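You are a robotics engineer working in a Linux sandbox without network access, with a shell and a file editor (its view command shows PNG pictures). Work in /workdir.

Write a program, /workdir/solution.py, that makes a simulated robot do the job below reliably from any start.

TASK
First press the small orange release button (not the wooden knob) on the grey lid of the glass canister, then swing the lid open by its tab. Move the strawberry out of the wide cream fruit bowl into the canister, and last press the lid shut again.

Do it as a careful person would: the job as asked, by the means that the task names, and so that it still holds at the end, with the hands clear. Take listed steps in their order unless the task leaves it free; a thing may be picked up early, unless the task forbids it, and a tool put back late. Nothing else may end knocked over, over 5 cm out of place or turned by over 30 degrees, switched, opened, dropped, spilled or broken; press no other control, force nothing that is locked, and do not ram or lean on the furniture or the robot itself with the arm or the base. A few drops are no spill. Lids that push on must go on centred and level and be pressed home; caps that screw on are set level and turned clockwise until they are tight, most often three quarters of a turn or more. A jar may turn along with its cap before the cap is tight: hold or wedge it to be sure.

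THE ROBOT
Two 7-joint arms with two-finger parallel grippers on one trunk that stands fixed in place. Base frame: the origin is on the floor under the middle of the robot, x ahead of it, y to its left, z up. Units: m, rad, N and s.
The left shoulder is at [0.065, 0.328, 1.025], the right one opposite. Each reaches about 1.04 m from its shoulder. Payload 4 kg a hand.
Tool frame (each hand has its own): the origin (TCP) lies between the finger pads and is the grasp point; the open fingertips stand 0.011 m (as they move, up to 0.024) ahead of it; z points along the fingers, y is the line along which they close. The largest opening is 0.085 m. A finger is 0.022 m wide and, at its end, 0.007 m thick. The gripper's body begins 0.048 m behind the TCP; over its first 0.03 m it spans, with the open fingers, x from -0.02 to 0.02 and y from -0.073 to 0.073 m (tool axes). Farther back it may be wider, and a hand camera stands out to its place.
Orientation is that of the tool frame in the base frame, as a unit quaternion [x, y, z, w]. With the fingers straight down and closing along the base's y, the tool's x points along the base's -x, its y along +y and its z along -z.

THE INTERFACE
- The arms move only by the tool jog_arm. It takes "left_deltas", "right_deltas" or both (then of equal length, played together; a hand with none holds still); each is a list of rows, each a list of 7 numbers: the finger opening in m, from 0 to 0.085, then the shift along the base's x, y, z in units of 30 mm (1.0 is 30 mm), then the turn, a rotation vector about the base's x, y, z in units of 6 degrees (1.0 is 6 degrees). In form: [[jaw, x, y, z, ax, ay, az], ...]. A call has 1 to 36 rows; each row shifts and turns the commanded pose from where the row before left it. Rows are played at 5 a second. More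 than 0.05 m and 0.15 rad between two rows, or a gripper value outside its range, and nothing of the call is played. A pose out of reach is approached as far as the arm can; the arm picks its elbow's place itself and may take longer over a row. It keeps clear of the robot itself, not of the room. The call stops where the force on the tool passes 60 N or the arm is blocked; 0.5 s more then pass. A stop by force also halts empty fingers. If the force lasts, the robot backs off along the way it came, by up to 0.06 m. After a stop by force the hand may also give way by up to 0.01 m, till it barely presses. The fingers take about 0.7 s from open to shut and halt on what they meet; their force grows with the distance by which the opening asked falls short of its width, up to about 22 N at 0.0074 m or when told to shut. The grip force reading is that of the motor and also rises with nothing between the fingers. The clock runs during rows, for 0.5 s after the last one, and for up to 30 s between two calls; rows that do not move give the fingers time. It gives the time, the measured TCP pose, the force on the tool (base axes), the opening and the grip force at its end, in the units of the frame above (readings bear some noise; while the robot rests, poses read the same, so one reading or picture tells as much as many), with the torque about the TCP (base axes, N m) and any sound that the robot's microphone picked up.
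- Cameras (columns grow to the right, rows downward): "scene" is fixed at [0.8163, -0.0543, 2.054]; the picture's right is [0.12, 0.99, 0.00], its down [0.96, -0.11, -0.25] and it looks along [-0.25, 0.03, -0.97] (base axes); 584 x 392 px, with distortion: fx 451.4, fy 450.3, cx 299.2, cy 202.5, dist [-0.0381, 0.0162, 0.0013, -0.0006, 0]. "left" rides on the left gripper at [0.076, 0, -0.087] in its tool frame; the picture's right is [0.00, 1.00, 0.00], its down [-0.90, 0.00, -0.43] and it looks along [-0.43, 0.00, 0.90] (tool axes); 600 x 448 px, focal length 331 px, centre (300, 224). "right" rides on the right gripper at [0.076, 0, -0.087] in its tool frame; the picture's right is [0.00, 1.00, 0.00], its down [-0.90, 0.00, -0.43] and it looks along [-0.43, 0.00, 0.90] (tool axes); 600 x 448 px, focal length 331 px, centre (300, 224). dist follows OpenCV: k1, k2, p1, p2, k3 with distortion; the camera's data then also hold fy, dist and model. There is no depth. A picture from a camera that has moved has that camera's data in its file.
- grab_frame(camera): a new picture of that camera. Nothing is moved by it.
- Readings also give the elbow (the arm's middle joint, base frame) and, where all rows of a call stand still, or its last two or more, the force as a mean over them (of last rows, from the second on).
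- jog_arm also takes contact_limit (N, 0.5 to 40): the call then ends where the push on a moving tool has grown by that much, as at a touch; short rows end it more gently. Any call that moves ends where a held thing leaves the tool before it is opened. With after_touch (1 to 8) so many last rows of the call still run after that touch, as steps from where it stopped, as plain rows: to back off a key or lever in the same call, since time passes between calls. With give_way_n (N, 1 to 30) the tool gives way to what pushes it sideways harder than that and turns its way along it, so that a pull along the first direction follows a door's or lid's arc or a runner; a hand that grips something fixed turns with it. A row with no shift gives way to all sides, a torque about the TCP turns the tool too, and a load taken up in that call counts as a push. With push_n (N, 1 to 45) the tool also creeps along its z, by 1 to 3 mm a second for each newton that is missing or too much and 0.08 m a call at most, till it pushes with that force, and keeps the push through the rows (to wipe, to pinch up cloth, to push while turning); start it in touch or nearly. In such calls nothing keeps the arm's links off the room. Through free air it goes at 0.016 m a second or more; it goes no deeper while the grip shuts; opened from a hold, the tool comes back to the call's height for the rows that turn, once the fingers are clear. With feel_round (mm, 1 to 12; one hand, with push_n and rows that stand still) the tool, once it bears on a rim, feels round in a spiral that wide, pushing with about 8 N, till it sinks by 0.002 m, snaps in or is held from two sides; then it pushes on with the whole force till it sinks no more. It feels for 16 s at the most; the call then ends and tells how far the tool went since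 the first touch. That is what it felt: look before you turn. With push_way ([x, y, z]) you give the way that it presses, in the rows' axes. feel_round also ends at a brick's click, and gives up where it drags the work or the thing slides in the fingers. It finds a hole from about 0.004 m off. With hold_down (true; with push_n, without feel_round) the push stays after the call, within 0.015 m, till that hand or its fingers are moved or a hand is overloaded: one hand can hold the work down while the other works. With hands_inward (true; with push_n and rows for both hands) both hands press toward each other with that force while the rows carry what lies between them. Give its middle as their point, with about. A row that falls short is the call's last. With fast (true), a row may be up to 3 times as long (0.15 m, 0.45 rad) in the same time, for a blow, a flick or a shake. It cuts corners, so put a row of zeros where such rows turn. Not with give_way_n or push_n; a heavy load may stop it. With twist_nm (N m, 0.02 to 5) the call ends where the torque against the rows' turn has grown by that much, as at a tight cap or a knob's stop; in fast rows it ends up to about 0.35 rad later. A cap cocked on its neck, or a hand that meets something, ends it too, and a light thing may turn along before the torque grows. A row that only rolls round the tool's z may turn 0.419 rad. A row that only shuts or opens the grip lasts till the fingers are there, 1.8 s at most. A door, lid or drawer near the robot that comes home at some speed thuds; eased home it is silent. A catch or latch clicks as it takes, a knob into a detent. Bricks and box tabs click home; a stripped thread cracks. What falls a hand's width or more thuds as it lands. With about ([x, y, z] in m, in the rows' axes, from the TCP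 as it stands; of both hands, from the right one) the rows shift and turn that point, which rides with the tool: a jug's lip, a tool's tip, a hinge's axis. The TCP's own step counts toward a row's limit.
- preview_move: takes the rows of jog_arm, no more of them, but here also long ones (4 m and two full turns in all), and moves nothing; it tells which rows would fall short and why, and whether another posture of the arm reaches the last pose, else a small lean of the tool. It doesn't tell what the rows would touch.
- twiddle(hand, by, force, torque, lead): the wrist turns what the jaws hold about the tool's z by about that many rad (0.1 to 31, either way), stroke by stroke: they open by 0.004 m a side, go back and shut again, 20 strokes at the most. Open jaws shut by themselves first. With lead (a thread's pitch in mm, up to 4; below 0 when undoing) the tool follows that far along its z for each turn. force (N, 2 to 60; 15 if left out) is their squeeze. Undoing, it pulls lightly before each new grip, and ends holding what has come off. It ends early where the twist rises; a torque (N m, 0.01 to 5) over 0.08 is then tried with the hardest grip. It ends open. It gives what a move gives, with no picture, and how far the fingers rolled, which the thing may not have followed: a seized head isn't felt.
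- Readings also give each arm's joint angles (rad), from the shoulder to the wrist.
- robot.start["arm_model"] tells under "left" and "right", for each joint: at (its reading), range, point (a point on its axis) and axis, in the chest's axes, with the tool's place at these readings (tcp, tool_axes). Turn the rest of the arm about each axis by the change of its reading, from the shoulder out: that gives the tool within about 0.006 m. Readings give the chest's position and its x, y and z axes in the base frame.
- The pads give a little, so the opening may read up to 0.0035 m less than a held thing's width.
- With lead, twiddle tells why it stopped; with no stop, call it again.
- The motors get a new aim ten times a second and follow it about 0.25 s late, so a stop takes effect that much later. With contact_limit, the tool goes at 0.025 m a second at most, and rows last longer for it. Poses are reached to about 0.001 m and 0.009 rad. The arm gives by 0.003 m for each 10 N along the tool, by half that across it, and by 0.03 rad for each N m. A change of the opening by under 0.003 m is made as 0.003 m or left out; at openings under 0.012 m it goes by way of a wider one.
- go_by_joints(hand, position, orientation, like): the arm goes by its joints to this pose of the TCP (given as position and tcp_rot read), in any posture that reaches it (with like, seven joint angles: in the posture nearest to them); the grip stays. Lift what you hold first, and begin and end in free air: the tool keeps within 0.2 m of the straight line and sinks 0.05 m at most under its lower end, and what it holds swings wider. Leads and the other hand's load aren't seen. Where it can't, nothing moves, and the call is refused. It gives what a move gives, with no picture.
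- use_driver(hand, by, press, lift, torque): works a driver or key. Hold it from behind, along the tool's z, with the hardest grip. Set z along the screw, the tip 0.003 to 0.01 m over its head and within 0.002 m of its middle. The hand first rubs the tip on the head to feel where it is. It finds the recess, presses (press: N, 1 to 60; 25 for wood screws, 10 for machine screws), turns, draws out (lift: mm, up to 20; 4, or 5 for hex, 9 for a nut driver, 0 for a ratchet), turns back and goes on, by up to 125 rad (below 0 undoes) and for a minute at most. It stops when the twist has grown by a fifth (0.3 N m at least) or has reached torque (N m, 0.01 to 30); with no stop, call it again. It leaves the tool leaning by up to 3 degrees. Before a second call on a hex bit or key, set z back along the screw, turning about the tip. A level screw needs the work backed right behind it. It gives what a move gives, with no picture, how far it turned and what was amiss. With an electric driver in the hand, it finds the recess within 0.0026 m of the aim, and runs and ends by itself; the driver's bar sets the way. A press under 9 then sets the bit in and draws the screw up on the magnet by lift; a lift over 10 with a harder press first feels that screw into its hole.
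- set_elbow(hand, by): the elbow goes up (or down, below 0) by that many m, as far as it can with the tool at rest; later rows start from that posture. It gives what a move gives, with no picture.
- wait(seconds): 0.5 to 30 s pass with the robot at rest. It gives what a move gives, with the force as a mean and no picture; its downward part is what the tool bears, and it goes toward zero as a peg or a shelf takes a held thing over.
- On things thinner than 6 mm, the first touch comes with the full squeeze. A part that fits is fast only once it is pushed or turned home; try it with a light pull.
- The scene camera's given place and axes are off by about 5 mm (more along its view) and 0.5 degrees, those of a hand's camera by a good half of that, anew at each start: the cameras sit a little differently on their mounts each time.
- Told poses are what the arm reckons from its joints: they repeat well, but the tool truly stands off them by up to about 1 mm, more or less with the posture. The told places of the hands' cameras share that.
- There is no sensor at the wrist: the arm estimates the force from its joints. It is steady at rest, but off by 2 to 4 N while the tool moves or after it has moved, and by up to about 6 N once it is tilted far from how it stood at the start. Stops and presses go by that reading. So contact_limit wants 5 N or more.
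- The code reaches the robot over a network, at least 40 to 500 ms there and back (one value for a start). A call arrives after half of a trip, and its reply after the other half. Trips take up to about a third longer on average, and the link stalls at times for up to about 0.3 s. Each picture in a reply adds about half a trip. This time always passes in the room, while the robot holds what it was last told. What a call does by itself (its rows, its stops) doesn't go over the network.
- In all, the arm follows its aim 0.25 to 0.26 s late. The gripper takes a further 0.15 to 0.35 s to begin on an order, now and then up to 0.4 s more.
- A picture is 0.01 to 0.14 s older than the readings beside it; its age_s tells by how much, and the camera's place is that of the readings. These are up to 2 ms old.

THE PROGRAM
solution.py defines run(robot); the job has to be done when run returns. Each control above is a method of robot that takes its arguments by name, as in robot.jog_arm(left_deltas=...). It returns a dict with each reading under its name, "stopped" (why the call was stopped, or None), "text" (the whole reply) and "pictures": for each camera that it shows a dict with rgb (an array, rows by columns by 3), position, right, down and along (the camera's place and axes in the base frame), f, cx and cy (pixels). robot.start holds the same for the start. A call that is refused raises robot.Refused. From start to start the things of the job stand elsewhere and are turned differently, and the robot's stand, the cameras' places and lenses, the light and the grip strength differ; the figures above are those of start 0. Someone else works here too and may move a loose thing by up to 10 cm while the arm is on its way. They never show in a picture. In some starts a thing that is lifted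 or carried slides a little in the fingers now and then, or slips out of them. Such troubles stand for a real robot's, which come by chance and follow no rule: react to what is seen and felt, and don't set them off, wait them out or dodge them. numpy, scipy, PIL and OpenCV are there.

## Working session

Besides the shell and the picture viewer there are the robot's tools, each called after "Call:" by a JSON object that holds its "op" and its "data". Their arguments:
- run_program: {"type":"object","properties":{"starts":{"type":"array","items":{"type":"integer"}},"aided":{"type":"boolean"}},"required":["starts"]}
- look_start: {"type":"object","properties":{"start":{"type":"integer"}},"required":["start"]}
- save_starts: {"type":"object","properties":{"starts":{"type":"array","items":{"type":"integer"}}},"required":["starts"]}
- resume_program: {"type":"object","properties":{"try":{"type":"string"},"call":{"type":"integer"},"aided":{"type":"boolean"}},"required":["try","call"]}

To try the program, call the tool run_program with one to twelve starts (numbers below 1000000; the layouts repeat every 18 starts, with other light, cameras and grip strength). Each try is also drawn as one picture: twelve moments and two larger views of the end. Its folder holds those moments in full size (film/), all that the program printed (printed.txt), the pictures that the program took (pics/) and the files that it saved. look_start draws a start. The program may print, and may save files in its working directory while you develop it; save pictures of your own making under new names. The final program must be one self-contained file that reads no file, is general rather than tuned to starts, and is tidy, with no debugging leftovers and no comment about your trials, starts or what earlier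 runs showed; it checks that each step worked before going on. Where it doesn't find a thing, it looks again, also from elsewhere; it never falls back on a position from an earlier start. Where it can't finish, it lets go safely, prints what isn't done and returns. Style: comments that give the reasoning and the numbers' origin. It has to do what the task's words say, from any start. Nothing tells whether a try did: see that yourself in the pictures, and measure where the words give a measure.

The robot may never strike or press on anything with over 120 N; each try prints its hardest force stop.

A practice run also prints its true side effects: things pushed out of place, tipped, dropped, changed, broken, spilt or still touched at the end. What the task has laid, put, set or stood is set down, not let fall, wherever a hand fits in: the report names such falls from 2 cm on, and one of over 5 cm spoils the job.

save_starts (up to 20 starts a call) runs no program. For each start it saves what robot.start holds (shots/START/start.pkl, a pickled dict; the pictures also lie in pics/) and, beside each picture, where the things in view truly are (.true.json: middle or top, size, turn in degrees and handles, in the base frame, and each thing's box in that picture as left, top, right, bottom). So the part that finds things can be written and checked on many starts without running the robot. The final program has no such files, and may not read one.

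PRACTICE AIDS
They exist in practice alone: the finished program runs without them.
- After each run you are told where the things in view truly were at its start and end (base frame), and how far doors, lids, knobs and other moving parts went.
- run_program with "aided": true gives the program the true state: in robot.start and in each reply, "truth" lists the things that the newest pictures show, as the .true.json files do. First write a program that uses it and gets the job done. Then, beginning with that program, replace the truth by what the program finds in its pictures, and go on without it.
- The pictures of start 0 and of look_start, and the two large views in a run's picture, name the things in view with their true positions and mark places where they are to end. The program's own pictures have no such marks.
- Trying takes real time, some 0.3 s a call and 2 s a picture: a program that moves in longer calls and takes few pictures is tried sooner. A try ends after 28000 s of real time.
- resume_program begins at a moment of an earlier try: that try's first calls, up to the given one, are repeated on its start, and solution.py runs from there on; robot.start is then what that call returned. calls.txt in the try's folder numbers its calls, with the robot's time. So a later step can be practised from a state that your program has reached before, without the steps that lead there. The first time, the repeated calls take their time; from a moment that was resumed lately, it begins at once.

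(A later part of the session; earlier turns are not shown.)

```bash
cd /workdir; cat src/a_base.py src/b_chain.py src/c_world.py
```

```text
import copy
from contextlib import contextmanager
from types import SimpleNamespace

import cv2
import numpy as np
from scipy import ndimage, optimize
from scipy.spatial.transform import Rotation

UP = np.array([0.0, 0.0, 1.0])
EX, EY, EZ = np.eye(3)
rad = np.radians


class Trouble(Exception):
    """A step did not work out; the message says what was seen or felt."""


def unit(v):
    v = np.asarray(v, float)
    return v / np.linalg.norm(v, axis=-1, keepdims=True)


def turn(axis, angle):
    """Rotation matrices about one axis, for one angle or an array of them."""
    k = np.cross(np.eye(3), axis)
    a = np.asarray(angle, float)[..., None, None]
    return np.eye(3) + np.sin(a) * k + (1 - np.cos(a)) * (k @ k)


def apply(rot, v):
    return (rot @ np.asarray(v, float)[..., None])[..., 0]


def flip(rot):
    return np.swapaxes(rot, -1, -2)


def grid(*axes):
    """All combinations of the given values, as one flat array per axis."""
    return [a.ravel() for a in np.meshgrid(*axes, indexing="ij")]


def leaning(heading, lean, roll=0.0):
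    """Tool axes: fingers leaning from straight down toward a heading; at roll 0 the camera is on top."""
    return turn(EZ, heading) @ turn(EY, -np.asarray(lean)) @ np.diag([1.0, -1.0, -1.0]) @ turn(EZ, roll)
class Chain:
    """Kinematics of one arm, from the model that the robot tells at its start."""

    def __init__(self, start, side):
        model = start["arm_model"][side]
        chest, origin = np.array(start["chest axes"]).T, np.array(start["chest position"])
        self.at = np.array(model["at"])
        self.low, self.high = np.array(model["range"]).T
        self.points = np.array(model["point"]) @ chest.T + origin
        self.axes = unit(np.array(model["axis"]) @ chest.T)
        self.tcp = chest @ np.array(model["tcp"]) + origin
        self.tool = Rotation.from_matrix(chest @ np.array(model["tool_axes"]).T).as_matrix()
        # With all joints at zero the arm stands upright and its axes are +-z and +-y in turn.
        tcp, self.upright, points, axes = self.forward(np.zeros(7))
        self.signs = np.sign(axes[:, 1] + axes[:, 2])
        self.shoulder = points[1]
        self.upper, self.fore, self.hand = np.diff([points[1, 2], points[3, 2], points[5, 2], tcp[2]])
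        self.outward = np.sign(self.shoulder[1])
        self.column = np.array([[*(self.shoulder - drop * UP), 0.06] for drop in (0, 0.07, 0.14, 0.21)])

    def forward(self, q):
        """TCP, tool axes, joint points and joint axes for joint angles of shape (..., 7)."""
        rot, shift = np.eye(3) + np.zeros(q.shape[:-1] + (3, 3)), np.zeros(q.shape[:-1] + (3,))
        points, axes = [], []
        for j in range(7):
            points.append(rot @ self.points[j] + shift)
            axes.append(rot @ self.axes[j])
            rot = rot @ turn(self.axes[j], q[..., j] - self.at[j])
            shift = points[-1] - rot @ self.points[j]
        return rot @ self.tcp + shift, rot @ self.tool, np.stack(points, -2), np.stack(axes, -2)

    def inverse(self, position, axes, swivel, wrist):
        """Joint angles and the distance by which they miss the pose.

        swivel turns the elbow outward from its highest place; wrist (+-1) is the way the wrist bends.
        The closed form ignores the joints' sideways offsets (6 mm each), so the aim is corrected twice.
        """
        aim = position
        for _ in range(3):
            reach = aim - self.hand * axes[..., 2] - self.shoulder
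            along = unit(reach)
            length = np.clip(np.linalg.norm(reach, axis=-1, keepdims=True), 0.15, self.upper + self.fore - 1e-4)
            ahead = (self.upper ** 2 - self.fore ** 2 + length ** 2) / (2 * length)
            left = unit(np.cross(UP, along))
            s = np.asarray(swivel)[..., None]
            aside = np.cos(s) * np.cross(along, left) + np.sin(s) * self.outward * left
            elbow = ahead * along + np.sqrt(self.upper ** 2 - ahead ** 2) * aside
            angles, rot = [], np.eye(3)
            for link, way in ((elbow, 1), (length * along - elbow, 1), (axes[..., 2], wrist)):
                x, y, z = np.moveaxis(unit(apply(flip(rot), link)), -1, 0)
                angles += [np.arctan2(way * y, way * x), way * np.arccos(np.clip(z, -1, 1))]
                rot = rot @ turn(EZ, angles[-2]) @ turn(EY, angles[-1])
            rest = flip(rot) @ axes @ self.upright.T
            q = np.stack(angles + [np.arctan2(rest[..., 1, 0], rest[..., 0, 0])], -1) * self.signs
            miss = position - self.forward(q)[0]
            aim = aim + miss
        return q, np.linalg.norm(miss, axis=-1)

    def follow(self, q, position, axes):
        """Postures along poses (..., K), the joints moving as little as they can, as they do in a jog."""
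        postures, miss = [], 0.0
        for k in range(position.shape[-2]):
            for _ in range(3):
                tcp, tool, points, pivots = self.forward(q)
                twist = 0.5 * np.cross(flip(tool), flip(axes[..., k, :, :])).sum(-2)
                error = np.concatenate([position[..., k, :] - tcp, self.hand * twist], -1)
                rates = np.concatenate([np.cross(pivots, tcp[..., None, :] - points), self.hand * pivots], -1)
                step = rates @ np.linalg.solve(flip(rates) @ rates + 1e-4 * np.eye(6), error[..., None])
                q = q + step[..., 0]
            postures.append(q)
            miss = np.maximum(miss, np.linalg.norm(error, axis=-1))
        return np.stack(postures, -2), miss

    def margin(self, q):
        return np.minimum(q - self.low, self.high - q).min(-1)

    def link_balls(self, q):
        """Balls (x, y, z, radius) that fill the arm from the shoulder's column to the wrist."""
        points = self.forward(q)[2]
        t = np.linspace(0, 1, 6)[:, None]
        centres = [points[..., [a], :] * (1 - t) + points[..., [b], :] * t for a, b in ((1, 3), (3, 5))]
        centres = np.concatenate(centres, -2)[..., 1:, :]
        return np.concatenate([centres, np.full(centres.shape[:-1] + (1,), 0.06)], -1)


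def tip_reach(opening):
    """How far the fingertips stand ahead of the TCP: they swing on 57.5 mm links (11 mm open, 24 mm shut)."""
    return np.sqrt(0.0575 ** 2 - (opening / 2 - 0.0055) ** 2) - 0.033


FINGER_BALLS = 52


def hand_shape(opening):
    """Balls (x, y, z, radius) that fill the hand, in tool axes; the first FINGER_BALLS are the fingers' ends.

    The sizes are the gripper's data, filled in from pictures of one hand taken by the other.
    """
    half, tip = opening / 2, tip_reach(opening)
    joint = np.array([half + 0.0077, tip - 0.0445])
    swing = np.arctan2(joint[1] + 0.0775, joint[0] - 0.0132) - 0.99
    knuckle = (0.0306 + 0.0317 * np.cos(swing), -0.0835 + 0.0317 * np.sin(swing))
    links = [  # from (y, z), to (y, z), at these x, radius, number
        ((half + 0.0035, tip - 0.0035), (half + 0.0035, tip - 0.034), (-0.0075, 0, 0.0075), 0.004, 6),
        ((half + 0.008, tip - 0.014), (half + 0.010, tip - 0.036), (-0.005, 0.005), 0.006, 4),
        (joint, (0.0132, -0.0775), (-0.013, 0.013), 0.007, 5),
        (joint + (0.018, -0.0065), knuckle, (-0.007, 0.007), 0.007, 8),
        (knuckle, (0.0306, -0.0835), (0,), 0.012, 3),
        ((0.016, -0.088), (0.016, -0.088), (-0.008, 0.008), 0.026, 1),  # palm
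        ((0.009, -0.089), (0.006, -0.11), (-0.052,), 0.011, 2),  # cable box
        ((0.012, -0.102), (0.012, -0.102), (0.05, 0.082), 0.028, 1),  # camera
        ((0.025, -0.165), (0.025, -0.2), (0.056,), 0.03, 2),  # housing on the wrist
    ]
    balls = [(x, s * y, z, r) for a, b, xs, r, n in links for y, z in np.linspace(a, b, n) for x in xs for s in (-1, 1)]
    return np.array(balls + [(0, 0, z, 0.046) for z in np.linspace(-0.11, -0.29, 6)])


def hand_hull(opening):
    """A few large balls round the hand, enough to keep the two arms apart."""
    pairs = [(0, opening / 2, 0, 0.025), (0, 0.032, -0.06, 0.042)]
    single = [(0.075, 0, -0.105, 0.042), (-0.01, 0, -0.11, 0.055), (0.028, 0, -0.18, 0.065), (0, 0, -0.25, 0.05)]
    return np.array([(x, s * y, z, r) for x, y, z, r in pairs for s in (-1, 1)] + single)


def place(balls, position, axes):
    """Balls given in tool axes, for tool poses of any shape."""
    centres = position[..., None, :] + balls[:, :3] @ flip(axes)
    return np.concatenate([centres, np.broadcast_to(balls[:, 3:], centres.shape[:-1] + (1,))], -1)


def ball_gap(these, those):
    """Least gap from each set of balls (..., M, 4) to one other set."""
    a, b = these[..., :3], those[:, :3]
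    squares = (a ** 2).sum(-1)[..., None] + (b ** 2).sum(-1) - 2 * a @ b.T
    return (np.sqrt(np.abs(squares)) - those[:, 3] - these[..., 3:]).min((-1, -2))
# The things' own sizes, measured in close pictures. The lid's frame has its origin in the middle of the lid,
# x toward the tab and z up out of its top. A part is (middle, half sizes, round or not).
LID_PARTS = {
    "disc": ((0, 0, 0), (0.0627, 0.0627, 0.0093), True),
    "tab": ((0.072, 0, 0.0012), (0.0133, 0.0144, 0.0028), False),
    "hinge": ((-0.062, 0, -0.011), (0.0058, 0.0146, 0.0146), False),
    "display": ((0.035, -0.010, 0.0098), (0.0085, 0.024, 0.0003), False),
    "button": ((0.025, 0.033, 0.0127), (0.0078, 0.0078, 0.0017), True),
    "collar": ((-0.015, 0, 0.015), (0.016, 0.016, 0.006), True),
    "rod": ((-0.015, 0, 0.038), (0.007, 0.007, 0.017), True),
    "knob": ((-0.015, 0, 0.0613), (0.0209, 0.0209, 0.005), True),
}
HINGE = np.array([-0.067, 0.0, -0.002])
LID_TOP, LID_STOP = 0.009, rad(100)
BUTTON_TOP = np.array([0.025, 0.033, 0.014])
GLASS_RADIUS, GLASS_RIM, GLASS_FOOT = 0.057, -0.011, -0.141  # mid wall; heights from the lid's middle
GLASS = ((0, 0, -0.075), (0.06, 0.06, 0.0615), True)
BOTTOM = 0.006  # thickness of the bottoms of the glass and of the bowl
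BOWL_WALL = np.array([[0.100, 0.002], [0.152, 0.062]])  # (radius, height) of the wall's foot and rim
RIM_HEIGHT = 0.065
BERRY_WIDTH, BERRY_HEIGHT = 0.029, 0.033
BERRY_IN_HAND = np.array([0.0, 0.0, 0.017])  # near the fingertips, to get it as low into the glass as can be


def part_distance(points, part):
    middle, half, is_round = part
    x, y, z = np.moveaxis(np.abs(points - middle), -1, 0)
    out = [np.hypot(x, y) - half[0], z - half[2]] if is_round else [x - half[0], y - half[1], z - half[2]]
    return np.sqrt(sum(np.maximum(d, 0) ** 2 for d in out)) + np.minimum(np.max(out, 0), 0)


def wall_distance(points, centre, wall):
    """Distance to the line between two (radius, height) pairs, turned about an upright axis."""
    d = points - centre
    d = np.stack([np.hypot(d[..., 0], d[..., 1]), d[..., 2]], -1) - wall[0]
    run = wall[1] - wall[0]
    return np.linalg.norm(d - np.clip(d @ run / (run @ run), 0, 1)[..., None] * run, axis=-1)


def lid_frame(centre, yaw, angle):
    """Origin and axes of the lid, swung open by angle on a canister whose shut lid has its middle at centre."""
    body, swing = turn(EZ, yaw), turn(-EY, angle)
    return centre + apply(body, HINGE - swing @ HINGE), body @ swing


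class World:
    """What the pictures have told so far."""

    def __init__(self):
        self.centre, self.yaw, self.angle = None, 0.0, 0.0
        self.bowl = None  # x, y of its middle
        self.berry, self.berry_width = None, BERRY_WIDTH

    @property
    def state(self):
        return np.array([*self.centre, self.yaw, self.angle])

    @state.setter
    def state(self, state):
        self.centre, self.yaw, self.angle = state[:3], state[3], state[4]

    @property
    def counter(self):
        return self.centre[2] + GLASS_FOOT

    @property
    def middle(self):
        """Where to look so as to see both the glass's mouth and the lid."""
        return (self.centre + self.lid()[0]) / 2 + 0.02 * UP

    def in_glass(self, point):
        return np.linalg.norm(point[:2] - self.centre[:2]) < GLASS_RADIUS

    def floor(self, point):
        """Height of what a thing at this place lies on: the counter, or the bottom of the glass or the bowl."""
        in_bowl = self.bowl is None or np.linalg.norm(point[:2] - self.bowl) < BOWL_WALL[0, 0]
        return self.counter + BOTTOM * (in_bowl or self.in_glass(point))

    def lid(self, angle=None):
        return lid_frame(self.centre, self.yaw, self.angle if angle is None else angle)

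    def gap(self, balls, angle=None, touch=()):
        """Least gap of each set of balls to the things; the fingers' ends may meet those named in touch."""
        points = balls[..., :3]
        origin, axes = self.lid(angle)
        local = (points - origin[..., None, :]) @ axes
        gaps = {name: part_distance(local, part) for name, part in LID_PARTS.items() if name != "display"}
        glass = np.array([[GLASS_RADIUS, GLASS_FOOT], [GLASS_RADIUS, GLASS_RIM - 0.002]])
        gaps["glass"] = wall_distance(points, self.centre, glass) - 0.002
        gaps["counter"] = points[..., 2] - self.counter - BOTTOM
        if self.bowl is not None:
            gaps["bowl"] = wall_distance(points, np.append(self.bowl, self.counter), BOWL_WALL) - BOTTOM
        for name in touch:
            gaps[name][..., :FINGER_BALLS] = 1.0
        return (np.min(list(gaps.values()), 0) - balls[..., 3]).min(-1)
```

```bash
cd /workdir; cat src/d_eyes.py
```

```text
def within(value, low, high, soft):
    """1 inside a range, fading to 0 over soft outside it."""
    return np.clip(1 + np.minimum(value - low, high - value) / soft, 0, 1)


class View:
    """One picture: its camera, where it shows which colour, and where the robot is in the way."""

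    def __init__(self, camera, picture, mount, balls):
        self.camera, self.mount, self.balls = camera, mount, balls
        self.position = np.array(picture["position"])
        self.axes = Rotation.from_matrix(np.array([picture[k] for k in ("right", "down", "along")]).T).as_matrix()
        self.focal = np.array([picture["f"], picture.get("fy", picture["f"])])
        self.middle = np.array([picture["cx"], picture["cy"]]) - 0.5  # told from the corner of the first pixel
        self.bend = picture.get("dist", [0])[0]  # the other terms move no pixel by more than one
        # Cast and exposure vary, so colours are taken against the bright parts: the counter and the white arms.
        rgb = cv2.GaussianBlur(np.asarray(picture["rgb"], np.float32), (0, 0), 0.7)
        dimmest = rgb.min(-1)
        low, high = np.percentile(dimmest, [75, 95])
        self.rgb = rgb / np.maximum(np.median(rgb[(dimmest >= low) & (dimmest <= high)], 0), 1)
        red, warm = np.moveaxis(-np.diff(np.log(self.rgb + 0.04)), -1, 0)  # ln(R / G) and ln(G / B)
        light = self.rgb[..., 1]
        self.yellow = red + warm
        self.colours = {  # ranges read off pictures from all three cameras, with some room to spare
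            "grey": within(light, 0.12, 0.55, 0.1) * within(self.yellow, -0.5, -0.06, 0.08),
            "wood": within(light, 0.45, 0.9, 0.15) * within(red, 0.15, 0.32, 0.08) * within(warm, 0.27, 0.55, 0.08),
            "orange": within(red, 0.4, 0.8, 0.1) * within(warm, 0.3, 0.9, 0.1),
            "red": within(red - warm, 0.6, 9, 0.3),
            "pale": within(light, 0.6, 9, 0.15),
        }
        self.open = np.ones(light.shape, np.float32)

    def local(self, points):
        """Points in the camera's axes; mount is the small shift and turn by which the camera is off its told place."""
        return ((points - self.position) @ self.axes - self.mount[:3]) @ (np.eye(3) + np.cross(np.eye(3), self.mount[3:]))

    def pixels(self, points):
        local = self.local(points)
        xy = local[..., :2] / np.maximum(local[..., 2:], 1e-3)
        return xy * (1 + self.bend * np.minimum((xy ** 2).sum(-1, keepdims=True), 1)) * self.focal + self.middle

    @property
    def eye(self):
        return self.position + self.axes @ self.mount[:3]

    def rays(self, pixels):
        xy = (pixels - self.middle) / self.focal
        xy = xy / (1 + self.bend * (xy ** 2).sum(-1, keepdims=True))
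        ray = np.concatenate([xy, np.ones_like(xy[..., :1])], -1)
        return unit(ray + np.cross(self.mount[3:], ray)) @ self.axes.T

    def at_height(self, pixels, height):
        """Where the rays through pixels meet a level plane."""
        rays = self.rays(pixels)
        return self.eye + rays * ((height - self.eye[2]) / rays[..., 2])[..., None]

    def hide(self, target):
        """Blank out the robot's balls, but for those round the lens itself and those well behind the target."""
        centres, radii = self.balls[:, :3] - self.eye, self.balls[:, 3] + 0.002
        distance = np.linalg.norm(centres, axis=1)
        near = (distance > radii + 0.01) & (distance < np.linalg.norm(target - self.eye) + 0.08)
        height, width = self.open.shape
        rays = self.rays(np.stack(np.meshgrid(np.arange(1.5, width, 4), np.arange(1.5, height, 4)), -1))
        free = (rays @ centres[near].T < np.sqrt(distance[near] ** 2 - radii[near] ** 2)).all(-1)
        self.open = cv2.resize(free.astype(np.float32), (width, height))


def sample(image, pixels):
    """An image's values at pixels of shape (N, M, 2); zero outside it."""
    return cv2.remap(image.astype(np.float32), np.clip(pixels, -9, 9999).astype(np.float32), None, cv2.INTER_LINEAR)


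def search(score, states, spread):
    """The state that scores best: the best ones are kept and varied, less and less."""
    random = np.random.default_rng(0)
    for k in range(8):
        best = states[np.argsort(-score(states))[:50]]
        states = np.repeat(best, 25, 0)
        states = np.vstack([best, states + random.normal(size=states.shape) * spread * 0.7 ** k])
    return best[0]


def circle(radius, count, middle=(0, 0, 0)):
    around = 2 * np.pi * np.arange(count) / count
    return middle + radius * np.stack([np.cos(around), np.sin(around), 0 * around], -1)


# A state of the canister is x, y, z of the shut lid's middle, the tab's heading and the lid's angle.
def on_lid(states, local):
    origin, axes = lid_frame(states[..., :3], states[..., 3], states[..., 4])
    return origin[..., None, :] + local @ flip(axes)


def lid_score(view, states):
    """How well a view's colours agree with each state; 0 where it shows nothing of it."""
    grey, wood, orange = (view.colours[name] for name in ("grey", "wood", "orange"))
    solid = 2 * grey + wood + orange - 1  # the knob and the button may hide some of the disc
    origin, axes = lid_frame(states[:, :3], states[:, 3], states[:, 4])
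    facing = (unit(view.position - origin) * axes[..., 2]).sum(-1)  # 1 from above, 0 edge on, -1 from below
    checks = [
        (np.vstack([circle(0.056, 16), circle(0.04, 8)]), solid, 1.0),
        (circle(0.007, 4, (0.074, 0, 0)), solid, 0.3),
        (circle(0.073, 16)[[2, 3, 4, 5, 6, 10, 11, 12, 13, 14]], 1 - 2 * grey, 0.7 * within(np.abs(facing), 0.4, 1, 0.3)),
        (circle(0.014, 6, LID_PARTS["knob"][0]), 2 * wood - 1, 0.6 * (facing > -0.4)),
        (circle(0.004, 3, BUTTON_TOP), orange, 0.5 * (facing > 0)),
    ]
    return sum(weight * sample(image * view.open, view.pixels(on_lid(states, local))).mean(-1)
               for local, image, weight in checks)


def search_lid(views, seeds, spread):
    return search(lambda states: sum(lid_score(view, states) for view in views), seeds, spread)


PART_COLOURS = {"disc": "grey", "tab": "grey", "hinge": "grey", "display": "pale", "button": "orange", "knob": "wood"}


def on_canister(state, local, glass):
    """Points of the lid or, where glass is set, of the glass, which does not swing."""
    body, lid = on_lid(np.array([state * [1, 1, 1, 1, 0], state]), local)
    return np.where(np.asarray(glass)[..., None], body, lid)


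def outlines(view, state):
    """For each part, points along its visible outline: their places on the part and their outward pixel normals."""
    origin, axes = lid_frame(state[:3], state[3], state[4])
    from_above = (view.position - origin) @ axes[:, 2] > 0
    parts = [("glass", GLASS)] + sorted(LID_PARTS.items(), key=lambda part: part[1][0][2], reverse=not from_above)
    painted, found = np.zeros(view.open.shape, np.float32), []
    for name, (middle, half, is_round) in parts:
        ring = circle(1, 64) if is_round else np.sign(circle(1, 8)[1::2])
        corners = middle + half * np.vstack([ring + EZ, ring - EZ])
        points = on_canister(state, corners, name == "glass")
        if view.local(points)[:, 2].min() < 0.01:
            continue
        pixels = view.pixels(points)
        hull = cv2.convexHull(pixels.astype(np.float32), returnPoints=False)[:, 0]
        hull = np.append(hull, hull[0])
        sides = np.diff(pixels[hull], axis=0)
        way = np.append(0, np.cumsum(np.linalg.norm(sides, axis=1)))
        stops = np.arange(2, way[-1], max(4, way[-1] / 100))
        local = np.stack([np.interp(stops, way, values) for values in corners[hull].T], -1)
        normals = unit(sides[np.searchsorted(way, stops) - 1])[:, ::-1] * [1, -1]
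        # Parts of one colour are painted alike, since no edge shows between them.
        paint = -1 if name == "glass" else 1 + [*view.colours, None].index(PART_COLOURS.get(name))
        cv2.fillConvexPoly(painted, np.rint(pixels[hull]).astype(np.int32), paint)
        if len(stops) and (name == "glass" or name in PART_COLOURS):
            found.append((name, paint, local, normals))
    for name, paint, local, normals in found:
        probes = view.pixels(on_canister(state, local, name == "glass"))[:, None] + [[-2], [2.5]] * normals[:, None]
        inside, outside = sample(painted, np.rint(probes)).T
        shown = (inside == paint) & (outside == 0 if name == "glass" else outside != paint)
        shown &= sample(view.open, probes).min(-1) > 0.9
        if shown.any():
            yield name, local[shown], normals[shown]


def find_edges(view, state, reach):
    """For each outline point the edge across it, up to reach pixels off, that has the part's colour inside."""
    steps = np.arange(-reach - 2.5, reach + 2.6, 0.5)
    found = [(np.zeros(0, bool), np.zeros((0, 3)), np.zeros((0, 2)), np.zeros((0, 2)), np.zeros(0))]
    for name, local, normals in outlines(view, state):
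        glass = np.full(len(local), name == "glass")
        pixels = view.pixels(on_canister(state, local, glass))
        lines = pixels[:, None] + steps[:, None] * normals[:, None]
        rgb = sample(view.rgb, lines)
        change = rgb[:, 6:-2] - rgb[:, 2:-6]
        if name == "glass":
            strength = np.maximum(change.mean(-1), 0)  # it is a little darker than what is behind it
            fitting = np.minimum(strength, 0.07)
        else:
            strength = np.linalg.norm(change, axis=-1)
            colour = sample(view.colours[PART_COLOURS[name]], lines)
            fitting = colour[:, :-8] * (1 - 0.7 * colour[:, 8:]) * np.minimum(strength, 0.25)
        usable = sample(view.open, lines)
        peaks = (strength[:, 1:-1] >= strength[:, :-2]) & (strength[:, 1:-1] > strength[:, 2:])
        fitting = (fitting * usable[:, :-8] * usable[:, 8:])[:, 1:-1] * peaks
        rows, best = np.arange(len(local)), np.argmax(fitting * (1 - 0.5 * np.abs(steps[5:-5]) / reach), -1)
        before, peak, after = (strength[rows, best + k] for k in range(3))
        offset = steps[5 + best] + 0.25 * np.clip((after - before) / np.maximum(2 * peak - before - after, 1e-6), -1, 1)
        found.append((glass, local, normals, pixels + offset[:, None] * normals, within(fitting[rows, best], 0.1, 9, 0.07)))
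    return SimpleNamespace(**dict(zip(("glass", "local", "normals", "pixels", "weight"), map(np.concatenate, zip(*found)))))


FIXED = 1e-5  # the doubt about a value that is known


def fit_canister(views, state, doubt, mount_doubt):
    """The state whose outlines lie on the views' edges, and how many outline points hit an edge in each view.

    The state may differ from the given one by about doubt, and each camera's mount by the share mount_doubt of
    its told error. Besides, each picture may be off by 0.7 mm, as the arms' reckoning is.
    """
    scale = np.concatenate([doubt] + [mount_doubt * MOUNT_DOUBT[name] for name in CAMERAS] + [[7e-4] * 3 * len(views)])

    def unpack(x):
        own, shared, single = np.split(x * scale, [5, 5 + 6 * len(CAMERAS)])
        shared = dict(zip(CAMERAS, shared.reshape(-1, 6)))
        moved = [copy.copy(view) for view in views]
        for view, shift in zip(moved, single.reshape(-1, 3)):
            view.mount = view.mount + shared[view.camera] + np.append(shift, [0, 0, 0])
        return state + own, shared, moved

    def misses(x, edges):
        now, _, moved = unpack(x)
        return [((view.pixels(on_canister(now, found.local, found.glass)) - found.pixels) * found.normals).sum(-1)
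                for view, found in zip(moved, edges)]

    def errors(x, edges, soft):
        miss, weight = np.concatenate(misses(x, edges)), np.concatenate([found.weight for found in edges])
        # Far misses are other edges and count ever less. Neighbours err alike, so a pixel counts as half a sigma.
        return np.concatenate([0.5 * weight * np.sign(miss) * soft * np.sqrt(np.log1p((miss / soft) ** 2)), x])

    x = np.zeros(len(scale))
    for reach in (14, 7, 3, 2):
        now, _, moved = unpack(x)
        edges = [find_edges(view, now, reach) for view in moved]
        x = optimize.least_squares(errors, x, args=(edges, reach / 3), max_nfev=8).x
    hits = [((np.abs(miss) < 1) & (found.weight > 0.5))[~found.glass] for miss, found in zip(misses(x, edges), edges)]
    now, mounts, _ = unpack(x)
    return SimpleNamespace(state=now, mounts=mounts, hits=np.array([hit.sum() for hit in hits]),
                           points=np.array([len(hit) for hit in hits]))


def best_fit(views, guesses, doubt, mount_doubt):
    """A true fit has half to nearly all of its points on edges, a chance one hardly a quarter."""
    fit = max((fit_canister(views, guess, doubt, mount_doubt) for guess in guesses), key=lambda fit: fit.hits.sum())
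    if fit.hits.sum() < max(40, 0.4 * fit.points.sum()):
        log('LOST', fit.hits, fit.points)
        raise Trouble("the canister is not to be seen")
    return fit


def rim_score(view, centres, counter):
    """The share of the bowl's rim that shows at each place: a band that is yellower than both its sides."""
    rings = [view.pixels(np.pad(centres, ((0, 0), (0, 1)))[:, None] + circle(radius, 48, (counter + RIM_HEIGHT) * UP))
             for radius in (0.146, 0.154, 0.157, 0.160, 0.167)]
    inner, *band, outer = (sample(view.yellow, ring) for ring in rings)
    ridge = np.mean(band, 0) - np.maximum(inner, outer)
    return (np.clip(ridge / 0.04, -0.3, 1) * sample(view.open, rings[0]) * sample(view.open, rings[-1])).mean(-1)


def red_patches(view):
    """Middle, width and height in pixels of each red patch, and whether all of it is in sight."""
    mask = (view.colours["red"] > 0.5).astype(np.uint8)
    for contour in cv2.findContours(mask, cv2.RETR_EXTERNAL, cv2.CHAIN_APPROX_NONE)[0]:
        low, high = contour[:, 0].min(0), contour[:, 0].max(0)
        middle = (low + high) / 2
        yield middle, high - low + 1, sample(view.open, (contour + 2 * np.sign(contour - middle))).min() > 0.5


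CAMERAS = ("scene", "left", "right")
# How far the cameras may be off their told places (m, most along the view) and axes (rad), by the robot's data.
MOUNT_DOUBT = {"scene": np.array([5, 5, 10, 9, 9, 9]) / 1000, "left": np.array([3, 3, 5, 5, 5, 5]) / 1000}
MOUNT_DOUBT["right"] = MOUNT_DOUBT["left"]


class Eyes:
    """Takes pictures and keeps the world up to date with them."""

    def __init__(self, robot, arms, world):
        self.robot, self.arms, self.world = robot, arms, world
        self.mounts = {camera: np.zeros(6) for camera in CAMERAS}
        self.random = np.random.default_rng(0)

    def shoot(self, cameras=CAMERAS):
        balls = np.vstack([place(hand_shape(arm.opening), arm.position, arm.axes) for arm in self.arms]
                          + [arm.chain.link_balls(arm.q) for arm in self.arms])
        return [View(camera, self.robot.grab_frame(camera=camera)["pictures"][camera], self.mounts[camera], balls)
                for camera in cameras]

    def discover_canister(self, views):
        """Without any guess: wood-coloured pixels are tried as the knob, anywhere that the arms can work at."""
        knobs = []
        for view in views:
            view.hide(view.eye + 2 * view.axes[:, 2])
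            # The knob stands on the grey lid, whereas wooden furniture has little grey round it.
            near_grey = cv2.dilate(view.colours["grey"], np.ones((15, 15)))
            pixels = np.argwhere(view.colours["wood"] * near_grey * view.open > 0.5)[:, ::-1]
            if len(pixels):
                points = view.at_height(self.random.choice(pixels, 8000), self.random.uniform(0.7, 1.3, 8000))
                knobs += list(points[(points[:, 0] > 0.25) & (points[:, 0] < 1.1) & (np.abs(points[:, 1]) < 0.8)])
        if not knobs:
            raise Trouble("the canister is not to be seen")
        yaws = self.random.uniform(-np.pi, np.pi, len(knobs))
        seeds = np.column_stack([knobs - apply(turn(EZ, yaws), LID_PARTS["knob"][0]), yaws, 0 * yaws])
        guess = search_lid(views, seeds, [0.015, 0.015, 0.03, 0.5, 0])
        self.world.state = best_fit(views, [guess], [0.02, 0.02, 0.05, 0.2, FIXED], 1.0).state

    def calibrate(self, views):
        """Views of the shut canister from many sides agree only if the cameras' true mounts are used."""
        guess = search_lid(views, *self.seeds(views, [0.06, 0.06, 0.03, 0.4, 0]))
        fit = best_fit(views, [guess], [0.02, 0.02, 0.05, 0.2, FIXED], 1.0)
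        log('calibrate', fit.hits.tolist(), fit.points.tolist(), {k: (1000 * v).round(1) for k, v in fit.mounts.items()})
        if (fit.hits < 0.5 * fit.points - 15).any():
            raise Trouble("the views of the canister disagree")
        self.world.state = fit.state
        for camera, mount in fit.mounts.items():
            self.mounts[camera] += mount

    def seeds(self, views, spread):
        """States round the canister's last one, as far off as somebody may have moved it."""
        for view in views:
            view.hide(self.world.centre)
        changes = self.random.normal(size=(6000, 5)) * self.random.random((6000, 1)) ** 0.5
        return self.world.state + changes * spread, np.array(spread) / 4

    def find_canister(self, views):
        seeds, spread = self.seeds(views, [0.06, 0.06, 0, 0.4, 0.15])
        seeds[::3, 4] = self.random.uniform(0, LID_STOP, len(seeds[::3]))  # the lid may have fallen or swung on
        guesses = [self.world.state, search_lid(views, seeds, spread)]
        fit = best_fit(views, guesses, [0.01, 0.01, FIXED, 0.05, 0.05], 0.1)
        log('fit', fit.hits.tolist(), fit.points.tolist())
        self.world.state = fit.state

    def find_bowl(self, views):
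        """Round the berry at first, later round its last place, which it keeps while too little of it shows."""
        world = self.world
        last = world.berry[:2] if world.bowl is None else world.bowl
        for view in views:
            view.hide(np.append(last, world.counter))

        def score(centres):
            return sum(rim_score(view, centres, world.counter) for view in views)

        found = search(score, last + np.transpose(grid(*[np.arange(-0.15, 0.151, 0.005)] * 2)), 0.003)
        new, old = score(np.array([found, last]))
        log('bowl score', round(new, 2), round(old, 2))
        if new > 0.25:
            world.bowl = found
        elif world.bowl is None:
            raise Trouble("the bowl is not to be seen")

    def find_berry(self, views):
        """The red patch that has the berry's size where it would lie; a near and whole one is trusted most."""
        world, found = self.world, []
        for view in views:
            view.hide(world.centre if world.berry is None else world.berry)
            for middle, size, whole in red_patches(view):
                point = view.at_height(middle, world.counter + BERRY_HEIGHT / 2)
                point = view.at_height(middle, world.floor(point) + BERRY_HEIGHT / 2)
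                depth = view.local(point)[2]
                size = size * depth / view.focal
                if 0.015 < size.min() and size.max() < 0.05 and np.linalg.norm(point - world.centre) < 0.8:
                    found.append((depth + (not whole), point, size[0]))
        log('berries', [(round(d, 2), p.round(4), round(1000 * w, 1)) for d, p, w in found])
        if not found:
            raise Trouble("the strawberry is not to be seen")
        _, world.berry, world.berry_width = min(found, key=lambda patch: patch[0])

    def berry_in_hand(self, arm):
        """Whether the hand's camera shows the berry between the fingertips, as large as it would be there."""
        view, = self.shoot([arm.side])
        spot = arm.position + arm.axes @ BERRY_IN_HAND
        scale = view.local(spot)[2] / view.focal[0]
        log('in hand', [((middle - view.pixels(spot)) * scale * 1000, size * scale * 1000) for middle, size, _ in red_patches(view) if size.max() > 10], arm.opening, arm.squeeze)
        return any(size.max() * scale > 0.023 and np.linalg.norm(middle - view.pixels(spot)) * scale < 0.02
                   for middle, size, _ in red_patches(view))

    def look_at_canister(self):
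        views = self.shoot()
        self.find_canister(views)
        self.find_bowl(views)
        self.report('canister')

    def look_at_berry(self):
        views = self.shoot()
        self.find_bowl(views)
        self.find_berry(views)
        self.report('berry')
```

```bash
cd /workdir; cat src/e_arm.py src/f_plan.py
```

```text
OPEN, SHUT = 0.085, 0.0


class Arm:
    """One arm: its latest readings and the calls that move it."""

    def __init__(self, robot, side):
        self.robot, self.side = robot, side
        self.chain = Chain(robot.start, side)
        self.other = None
        self.jaw = OPEN
        self.clicks = 0
        self.goal, self.shunned = None, []  # the posture last headed for, and those that led to trouble
        self.read(robot.start)

    def read(self, reply):
        self.position = np.array(reply[self.side + "_position"])
        self.axes = Rotation.from_quat(reply[self.side + "_tcp_rot"]).as_matrix()
        self.q = np.array(reply[self.side + "_joint angles"])
        self.force = np.array(reply[self.side + "_wrist_force"])
        self.opening = reply[self.side + "_gripper_width"]
        self.squeeze = reply[self.side + "_finger_force"]

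    def call(self, method, **arguments):
        try:
            reply = getattr(self.robot, method)(**arguments)
        except self.robot.Refused as refusal:
            raise Trouble(f"the {self.side} arm refused a move: {refusal}")
        self.read(reply)
        self.other.read(reply)
        self.clicks += any("heard" in line and "click" in line for line in reply["text"].splitlines())
        log_reply(self.side, method, reply)
        if reply["stopped"]:
            raise Trouble(f"the {self.side} arm was stopped: {reply['stopped']}")

    def balls(self, q=None):
        """Balls round the whole arm, as it stands or in the postures q."""
        q = self.q if q is None else q
        hand = place(hand_hull(self.jaw), *self.chain.forward(q)[:2])
        return np.concatenate([hand, self.chain.link_balls(q)], -2)

    def jog(self, rows, **options):
        self.call("jog_arm", **{self.side + "_deltas": rows}, **options)

    def rows(self, positions, axes, step):
        """Jog rows from the first pose through the others, at most step metres and 0.1 rad each."""
        rows = []
        for k in range(1, len(positions)):
            shift = positions[k] - positions[k - 1]
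            twist = Rotation.from_matrix(axes[k] @ axes[k - 1].T).as_rotvec()
            n = int(max(np.linalg.norm(shift) / step, np.linalg.norm(twist) / 0.1)) + 1
            rows += [[self.jaw] + (shift / 0.03 / n).tolist() + (twist / rad(6) / n).tolist()] * n
        return rows

    def trace(self, positions, axes, step=0.012):
        """Move along poses; the first is the one that was last asked of the arm."""
        rows = self.rows(positions, axes, step)
        for first in range(0, len(rows), 36):
            self.jog(rows[first:first + 36])

    def move(self, position, axes=None, step=0.012):
        """Straight move of an unloaded hand, which therefore stands where it was last asked to."""
        self.trace([self.position, position], [self.axes, self.axes if axes is None else axes], step)
        if np.linalg.norm(self.position - position) > 0.006:
            raise Trouble(f"the {self.side} hand fell short of its aim")

    def shift(self, by, step=0.012):
        self.trace([np.zeros(3), by], [self.axes] * 2, step)

    def grip(self, opening):
        if opening != self.jaw:
            self.jaw = opening
            self.jog([[opening, 0, 0, 0, 0, 0, 0]] * 2)

    def push_down(self, force, rows, hold=False):
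        """Press straight down for some rows (0.2 s each); with hold the push stays afterwards."""
        still = [[self.jaw, 0, 0, 0, 0, 0, 0]] * rows
        self.jog(still, push_n=force, push_way=[0, 0, -1], hold_down=hold)

    def hop(self, q):
        position, axes = self.chain.forward(q)[:2]
        self.call("go_by_joints", hand=self.side, position=position.tolist(),
                  orientation=Rotation.from_matrix(axes).as_quat().tolist(), like=q.tolist())
ARM_GAP = 0.02  # kept between the two arms
FREE_GAP = 0.025  # kept to the things on long moves: the postures are followed to about 0.03 rad
JOINT_GAP = 0.12  # kept to the joints' limits, since jogs fall short near them
HOVER = 0.012  # a fingertip stops this far above its spot before it presses
NOTHING = np.zeros((0, 4))
STANDOFF = 0.065  # a last look is taken this far from a touch: the hand's camera then sees the whole lid


def lacking(value, wanted):
    return np.maximum(wanted - value, 0)


def gap_cost(gap, need):
    """Cost of passing near things: forbidden under need, and 1 for each 5 mm short of need + 10 mm."""
    return np.where(gap < need, np.inf, lacking(gap, need + 0.01) / 0.005)


def self_gap(arm, q, avoid):
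    """Least gap from the arm in these postures to the shoulders' columns and to the balls in avoid."""
    balls = arm.balls(q)
    return np.minimum(ball_gap(balls, np.vstack([avoid, arm.other.chain.column])),
                      ball_gap(balls[..., :len(hand_hull(OPEN)), :], arm.chain.column))


def best_plan(world, arm, position, axes, cost, avoid=NOTHING):
    """The cheapest of N ways through K tool poses that this arm can follow, or None.

    A way is tried with several elbow places and both bends of the wrist. Postures near a joint's limit or far
    from the present one cost extra, and so do those that led to trouble before. avoid holds balls of the other arm.
    """
    chain = arm.chain
    way, swivel, wrist = grid(np.flatnonzero(np.isfinite(cost)), (-0.4, 0.0, 0.4, 0.8), (1, -1))
    q, miss = chain.inverse(position[way, 0], axes[way, 0], swivel, wrist)
    total = cost[way] + 0.4 * np.abs(swivel - 0.2) + 0.15 * np.linalg.norm(q - arm.q, axis=-1)
    for shunned in arm.shunned:
        total += 3 * lacking(np.linalg.norm(q - shunned, axis=-1), 1.0)
    usable = np.flatnonzero((miss < 0.002) & (chain.margin(q) > JOINT_GAP))
    usable = usable[np.argsort(total[usable])][:3000]
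    way = way[usable]
    postures, miss = chain.follow(q[usable], position[way], axes[way])
    margin = chain.margin(postures).min(-1)
    total = total[usable] + 4 * lacking(margin, 0.5) + 4 * lacking(np.abs(postures[..., 5]).min(-1), 0.25)
    total[(miss > 0.002) | (margin < JOINT_GAP)] = np.inf
    for i in np.argsort(total)[:np.isfinite(total).sum()]:
        if world.gap(chain.link_balls(postures[i])).min() > FREE_GAP and self_gap(arm, postures[i], avoid).min() > ARM_GAP:
            return SimpleNamespace(arm=arm, way=way[i], q=postures[i], cost=total[i],
                                   position=position[way[i]], axes=axes[way[i]])
    return None


def cheapest(plans, what):
    plans = [plan for plan in plans if plan]
    if not plans:
        raise Trouble(f"no arm can get at {what}")
    return min(plans, key=lambda plan: plan.cost)


def hand_gap(world, opening, position, axes, angle=None, touch=()):
    return world.gap(place(hand_shape(opening), position, axes), angle, touch)


def plan_view(world, arm, target, avoid, best_roll=0.0, best_back=0.18):
    """A pose from which the hand's camera sees target, above the fingers, obliquely and from 0.25 to 0.4 m."""
    heading, lean, roll, back = grid(rad(np.arange(-180, 180, 15)), rad([25, 40, 55, 70]),
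                                     rad([-60, -30, 0, 30, 60]), (0.18, 0.23, 0.3))
    axes = leaning(heading, lean, roll)
    position = target - back[:, None] * axes[..., 2]
    cost = gap_cost(hand_gap(world, OPEN, position, axes), 0.05) + 2 * np.abs(lean - rad(48))
    cost += (0.5 + 2 * abs(best_roll)) * np.abs(roll - best_roll) + 8 * np.abs(back - best_back)
    # Each arm keeps to its own side, so that the two views differ and the arms leave each other room.
    cost += 5 * lacking(-arm.chain.outward * np.sin(heading), 0.6)
    cost += gap_cost(ball_gap(place(hand_hull(OPEN), position, axes), avoid) / 5, ARM_GAP / 5)
    return best_plan(world, arm, position[:, None], axes[:, None], cost, avoid)


def plan_press(world, arm, spots, avoid=NOTHING, swing=0.0):
    """Shut fingertips come down on one of these spots of the lid, the earlier the better.

    The rest of the hand stays clear of the knob, also when the lid swings up under it.
    """
    spot, heading, lean, roll = grid(np.arange(len(spots)), rad(np.arange(-180, 180, 15)), rad([15, 30, 40, 50, 60, 68]),
                                     rad([-60, -25, 0, 25, 60]))
    axes = leaning(heading, lean, roll)
    # The shut fingers end in a face of 22 x 14 mm, of which the lowest edge or corner does the pressing.
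    edge = -np.array([0.011, 0.007, 0.0]) * np.tanh(6 * axes[:, 2]) + tip_reach(SHUT) * EZ
    origin, lid = world.lid()
    at = origin + np.array(spots)[spot] @ lid.T - apply(axes, edge)
    position = np.stack([at + HOVER * UP - STANDOFF * axes[..., 2], at + HOVER * UP, at], 1)
    touch = ("disc", "hinge", "button")
    gap = np.min([hand_gap(world, SHUT, at, axes, world.angle + swing, touch)]
                 + [hand_gap(world, SHUT, position[:, 1] - back * axes[..., 2], axes, None, touch)
                    for back in (0.0, 0.025, 0.05)], 0)
    cost = gap_cost(gap, 0.003) + 1.5 * np.abs(roll) + 1.5 * np.abs(lean - rad(30)) + 4 * lacking(rad(55), lean) + 0.5 * (spot > 0)
    if len(avoid):
        cost += gap_cost(ball_gap(place(hand_hull(SHUT), at, axes), avoid) / 3, ARM_GAP / 3)
    plan = best_plan(world, arm, position, np.stack([axes] * 3, 1), cost, avoid)
    if plan:
        plan.anchor = lambda: world.lid()[0] + world.lid()[1] @ spots[spot[plan.way]]
    return plan


# The light canister would tip before its catch lets go, so one hand holds it down while the other lifts the tab.
# It presses near the hinge, where it hardly hinders the lid, and leaves before the knob swings round to it.
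HOLD_SPOTS = [(-0.053, 0.0, LID_TOP), (-0.052, 0.01, LID_TOP), (-0.052, -0.01, LID_TOP)]
HELD_SWING = rad(8)

# The tab is 7 mm thick. The fingers go round it wide apart and then hold it loosely, so that it can slide
# between them and a small error in the hinge's place does not drag the light canister about.
FORK_WIDE, FORK_NARROW = 0.032, 0.014
WIDE_OPEN = LID_STOP - rad(3)


def fork_poses(world, fork, angles):
    """Tool poses that keep the fork (position and axes in the lid's frame) on the tab at these lid angles."""
    origin, lid = world.lid(np.asarray(angles))
    return origin + apply(lid, fork[0][..., None, :]), lid @ fork[1][..., None, :, :]


def plan_fork(world, arm, end):
    """One finger above the tab and one below, all the way from the lid's present angle to end."""
    slant, side = grid(rad(np.arange(0, 181, 10)), (1, -1))  # the fingers point along y at 0, at the hinge at 90
    along = np.stack([-np.sin(slant), np.cos(slant), 0 * slant], -1)
    closing = side[:, None] * EZ
    axes = np.stack([np.cross(closing, along), closing, along], -1)
    # The pads' nearest corner stays 6 mm off the lid's edge, and their ends reach across the tab.
    tip = np.stack([0.068 + 0.011 * np.abs(np.cos(slant)), 0.016 * np.cos(slant) ** 3, 0 * slant], -1)
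    local = tip - tip_reach(FORK_NARROW) * along
    angles = np.linspace(world.angle, end, 9)
    position, turned = fork_poses(world, (local, axes), angles)
    gap = [hand_gap(world, FORK_NARROW, position, turned, angles, ("tab", "disc", "glass")).min(-1)]
    for k in (0, -1):
        gap += [hand_gap(world, FORK_WIDE, position[:, k] - back * turned[:, k, :, 2], turned[:, k], angles[k],
                         ("tab", "disc", "glass")) for back in np.linspace(0, STANDOFF, 5)]
    away = position - STANDOFF * turned[..., 2]
    position = np.concatenate([away[:, :1], position, away[:, -1:]], 1)
    turned = np.concatenate([turned[:, :1], turned, turned[:, -1:]], 1)
    plan = best_plan(world, arm, position, turned, gap_cost(np.min(gap, 0), 0.004))
    if plan:
        plan.fork = local[plan.way], axes[plan.way]
        plan.anchor = lambda: fork_poses(world, plan.fork, [world.angle])[0][0]
    return plan


# The berry is soft (it dents from 7 N on) and gives about 3 N for each mm, so the fingers stop 2 mm into it.
BERRY_WIDE, BERRY_SQUEEZE = 0.052, 0.002


def plan_pick(world, arm):
    """The pads close level on the berry's sides, with the hand as upright as the reach allows."""
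    heading, lean, roll = grid(rad(np.arange(-180, 180, 7.5)), rad(np.arange(5, 56, 2.5)), rad([-20, 0, 20]))
    axes = leaning(heading, lean, roll)
    at = world.berry - apply(axes, BERRY_IN_HAND)
    # A leaning pad's lower corner is lifted till it is 5 mm above what the berry lies on.
    lowest = place(hand_shape(BERRY_WIDTH), at, axes)[:, :FINGER_BALLS, 2].min(-1) - 0.005
    raised = lacking(lowest, world.berry[2] - BERRY_HEIGHT / 2 + 0.005)
    at = at + raised[:, None] * UP
    back = unit(UP - axes[..., 2])
    position = np.stack([at + 1.2 * STANDOFF * back, at + 0.03 * back, at], 1)
    gap = hand_gap(world, BERRY_WIDE, position, axes[:, None], None, ("counter",)).min(-1)
    cost = gap_cost(gap, -0.002) + gap_cost(gap + 0.008, 0.006) + 2 * lean + 10 * np.abs(axes[:, 2, 1]) + 200 * raised
    plan = best_plan(world, arm, position, np.stack([axes] * 3, 1), cost)
    if plan:
        plan.anchor = lambda: world.berry.copy()
    return plan


def plan_drop(world, arm):
    """The hand goes as deep into the open glass as it fits: its knuckles are wider than the mouth."""
    heading, lean, roll = grid(rad(np.arange(-180, 180, 15)), rad([2, 7, 13, 20, 27, 35, 45]),
                               rad(np.arange(-90, 91, 22.5)))
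    axes = leaning(heading, lean, roll)
    mouth = world.centre + GLASS_RIM * UP
    miss = arm.chain.inverse(mouth + 0 * axes[..., 2], axes, 0 * lean, 1)[1]
    axes = axes[miss < 0.002]
    depths = np.arange(-0.06, 0.05, 0.004)  # of the TCP, along the fingers, from the middle of the mouth
    path = mouth + depths[:, None] * axes[:, None, :, 2]
    gaps = np.stack([hand_gap(world, BERRY_WIDTH + 0.001, path[:, k], axes) for k in range(len(depths))], 1)
    gaps = np.minimum.accumulate(gaps, axis=1)
    last = np.maximum((gaps > 0.003).sum(1) - 1, 0)
    at = path[np.arange(len(path)), last]
    fall = (at + apply(axes, BERRY_IN_HAND))[:, 2] - BERRY_HEIGHT / 2 - world.counter - BOTTOM
    cost = np.where(depths[last] > 0, fall / 0.004, np.inf) + gap_cost(gaps[:, 5], 0.012)
    plan = best_plan(world, arm, np.stack([path[:, 0], path[:, 7], at], 1), np.stack([axes] * 3, 1), cost)
    if plan:
        plan.anchor = lambda: world.centre.copy()
    return plan


def plan_unlatch(world, arms):
    """Plans for the hand that lifts the tab off its catch and for the one that holds the canister down."""
    pairs = []
    for arm in arms:
        fork = plan_fork(world, arm, HELD_SWING)
        busy = fork and arm.balls(fork.q[[0, 1, -2]]).reshape(-1, 4)
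        hold = fork and plan_press(world, arm.other, HOLD_SPOTS, busy, HELD_SWING)
        if hold:
            # Crossed arms are stretched far and give much, which lets the canister tip.
            crossed = arm.chain.outward * (hold.position[0, 1] - fork.position[0, 1]) > 0
            pairs.append(SimpleNamespace(fork=fork, hold=hold, cost=fork.cost + hold.cost + 2.5 * crossed))
    return cheapest(pairs, "the tab while the other holds the canister")


def plan_route(world, arm, goal):
    """Postures that lead to goal in straight runs of the joints, clear of the things and of the robot."""
    chain, other = arm.chain, arm.other.balls()

    def room(q):
        hand = place(hand_shape(arm.jaw), *chain.forward(q)[:2])
        x, y, z = np.moveaxis(hand[..., :3], -1, 0)
        # The hand stays ahead of the trunk and near the robot, where the room is known to be free.
        inside = np.min([x - 0.15, 0.75 - np.abs(y), 1.8 - z], 0).min(-1)
        return np.min([world.gap(hand), world.gap(chain.link_balls(q)), self_gap(arm, q, other), inside], 0)

    ends = room(np.array([arm.q, goal]))

    def need(q):
        # Close to its ends a way may have as little room as they have themselves.
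        near = [gap - 0.003 + 0.05 * np.abs(q - end).max(-1) for gap, end in zip(ends, (arm.q, goal))]
        return np.minimum(np.min(near, 0), FREE_GAP)

    def free(a, b):
        q = np.linspace(a, b, int(np.abs(b - a).max() / 0.04) + 2)
        return (room(q) > need(q)).all()

    if free(arm.q, goal):
        return [goal]
    random = np.random.default_rng(0)
    leaving, arriving = [], []
    for spread in (0.15, 0.3, 0.5, 0.8):
        vias = arm.q + random.random((300, 1)) * (goal - arm.q) + random.normal(0, spread, (300, 7))
        vias = vias[(chain.margin(vias) > JOINT_GAP) & (room(vias) > 2 * FREE_GAP)]
        length = np.linalg.norm(vias - arm.q, axis=1) + np.linalg.norm(vias - goal, axis=1)
        for via in vias[np.argsort(length)][:50]:
            out, on = free(arm.q, via), free(via, goal)
            if out and on:
                return [via, goal]
            leaving += [via] * int(out)
            arriving += [via] * int(on)
    for first in leaving[:15]:
        for second in arriving[:15]:
            if free(first, second):
                return [first, second, goal]
    raise Trouble(f"the {arm.side} arm has no free way")
```

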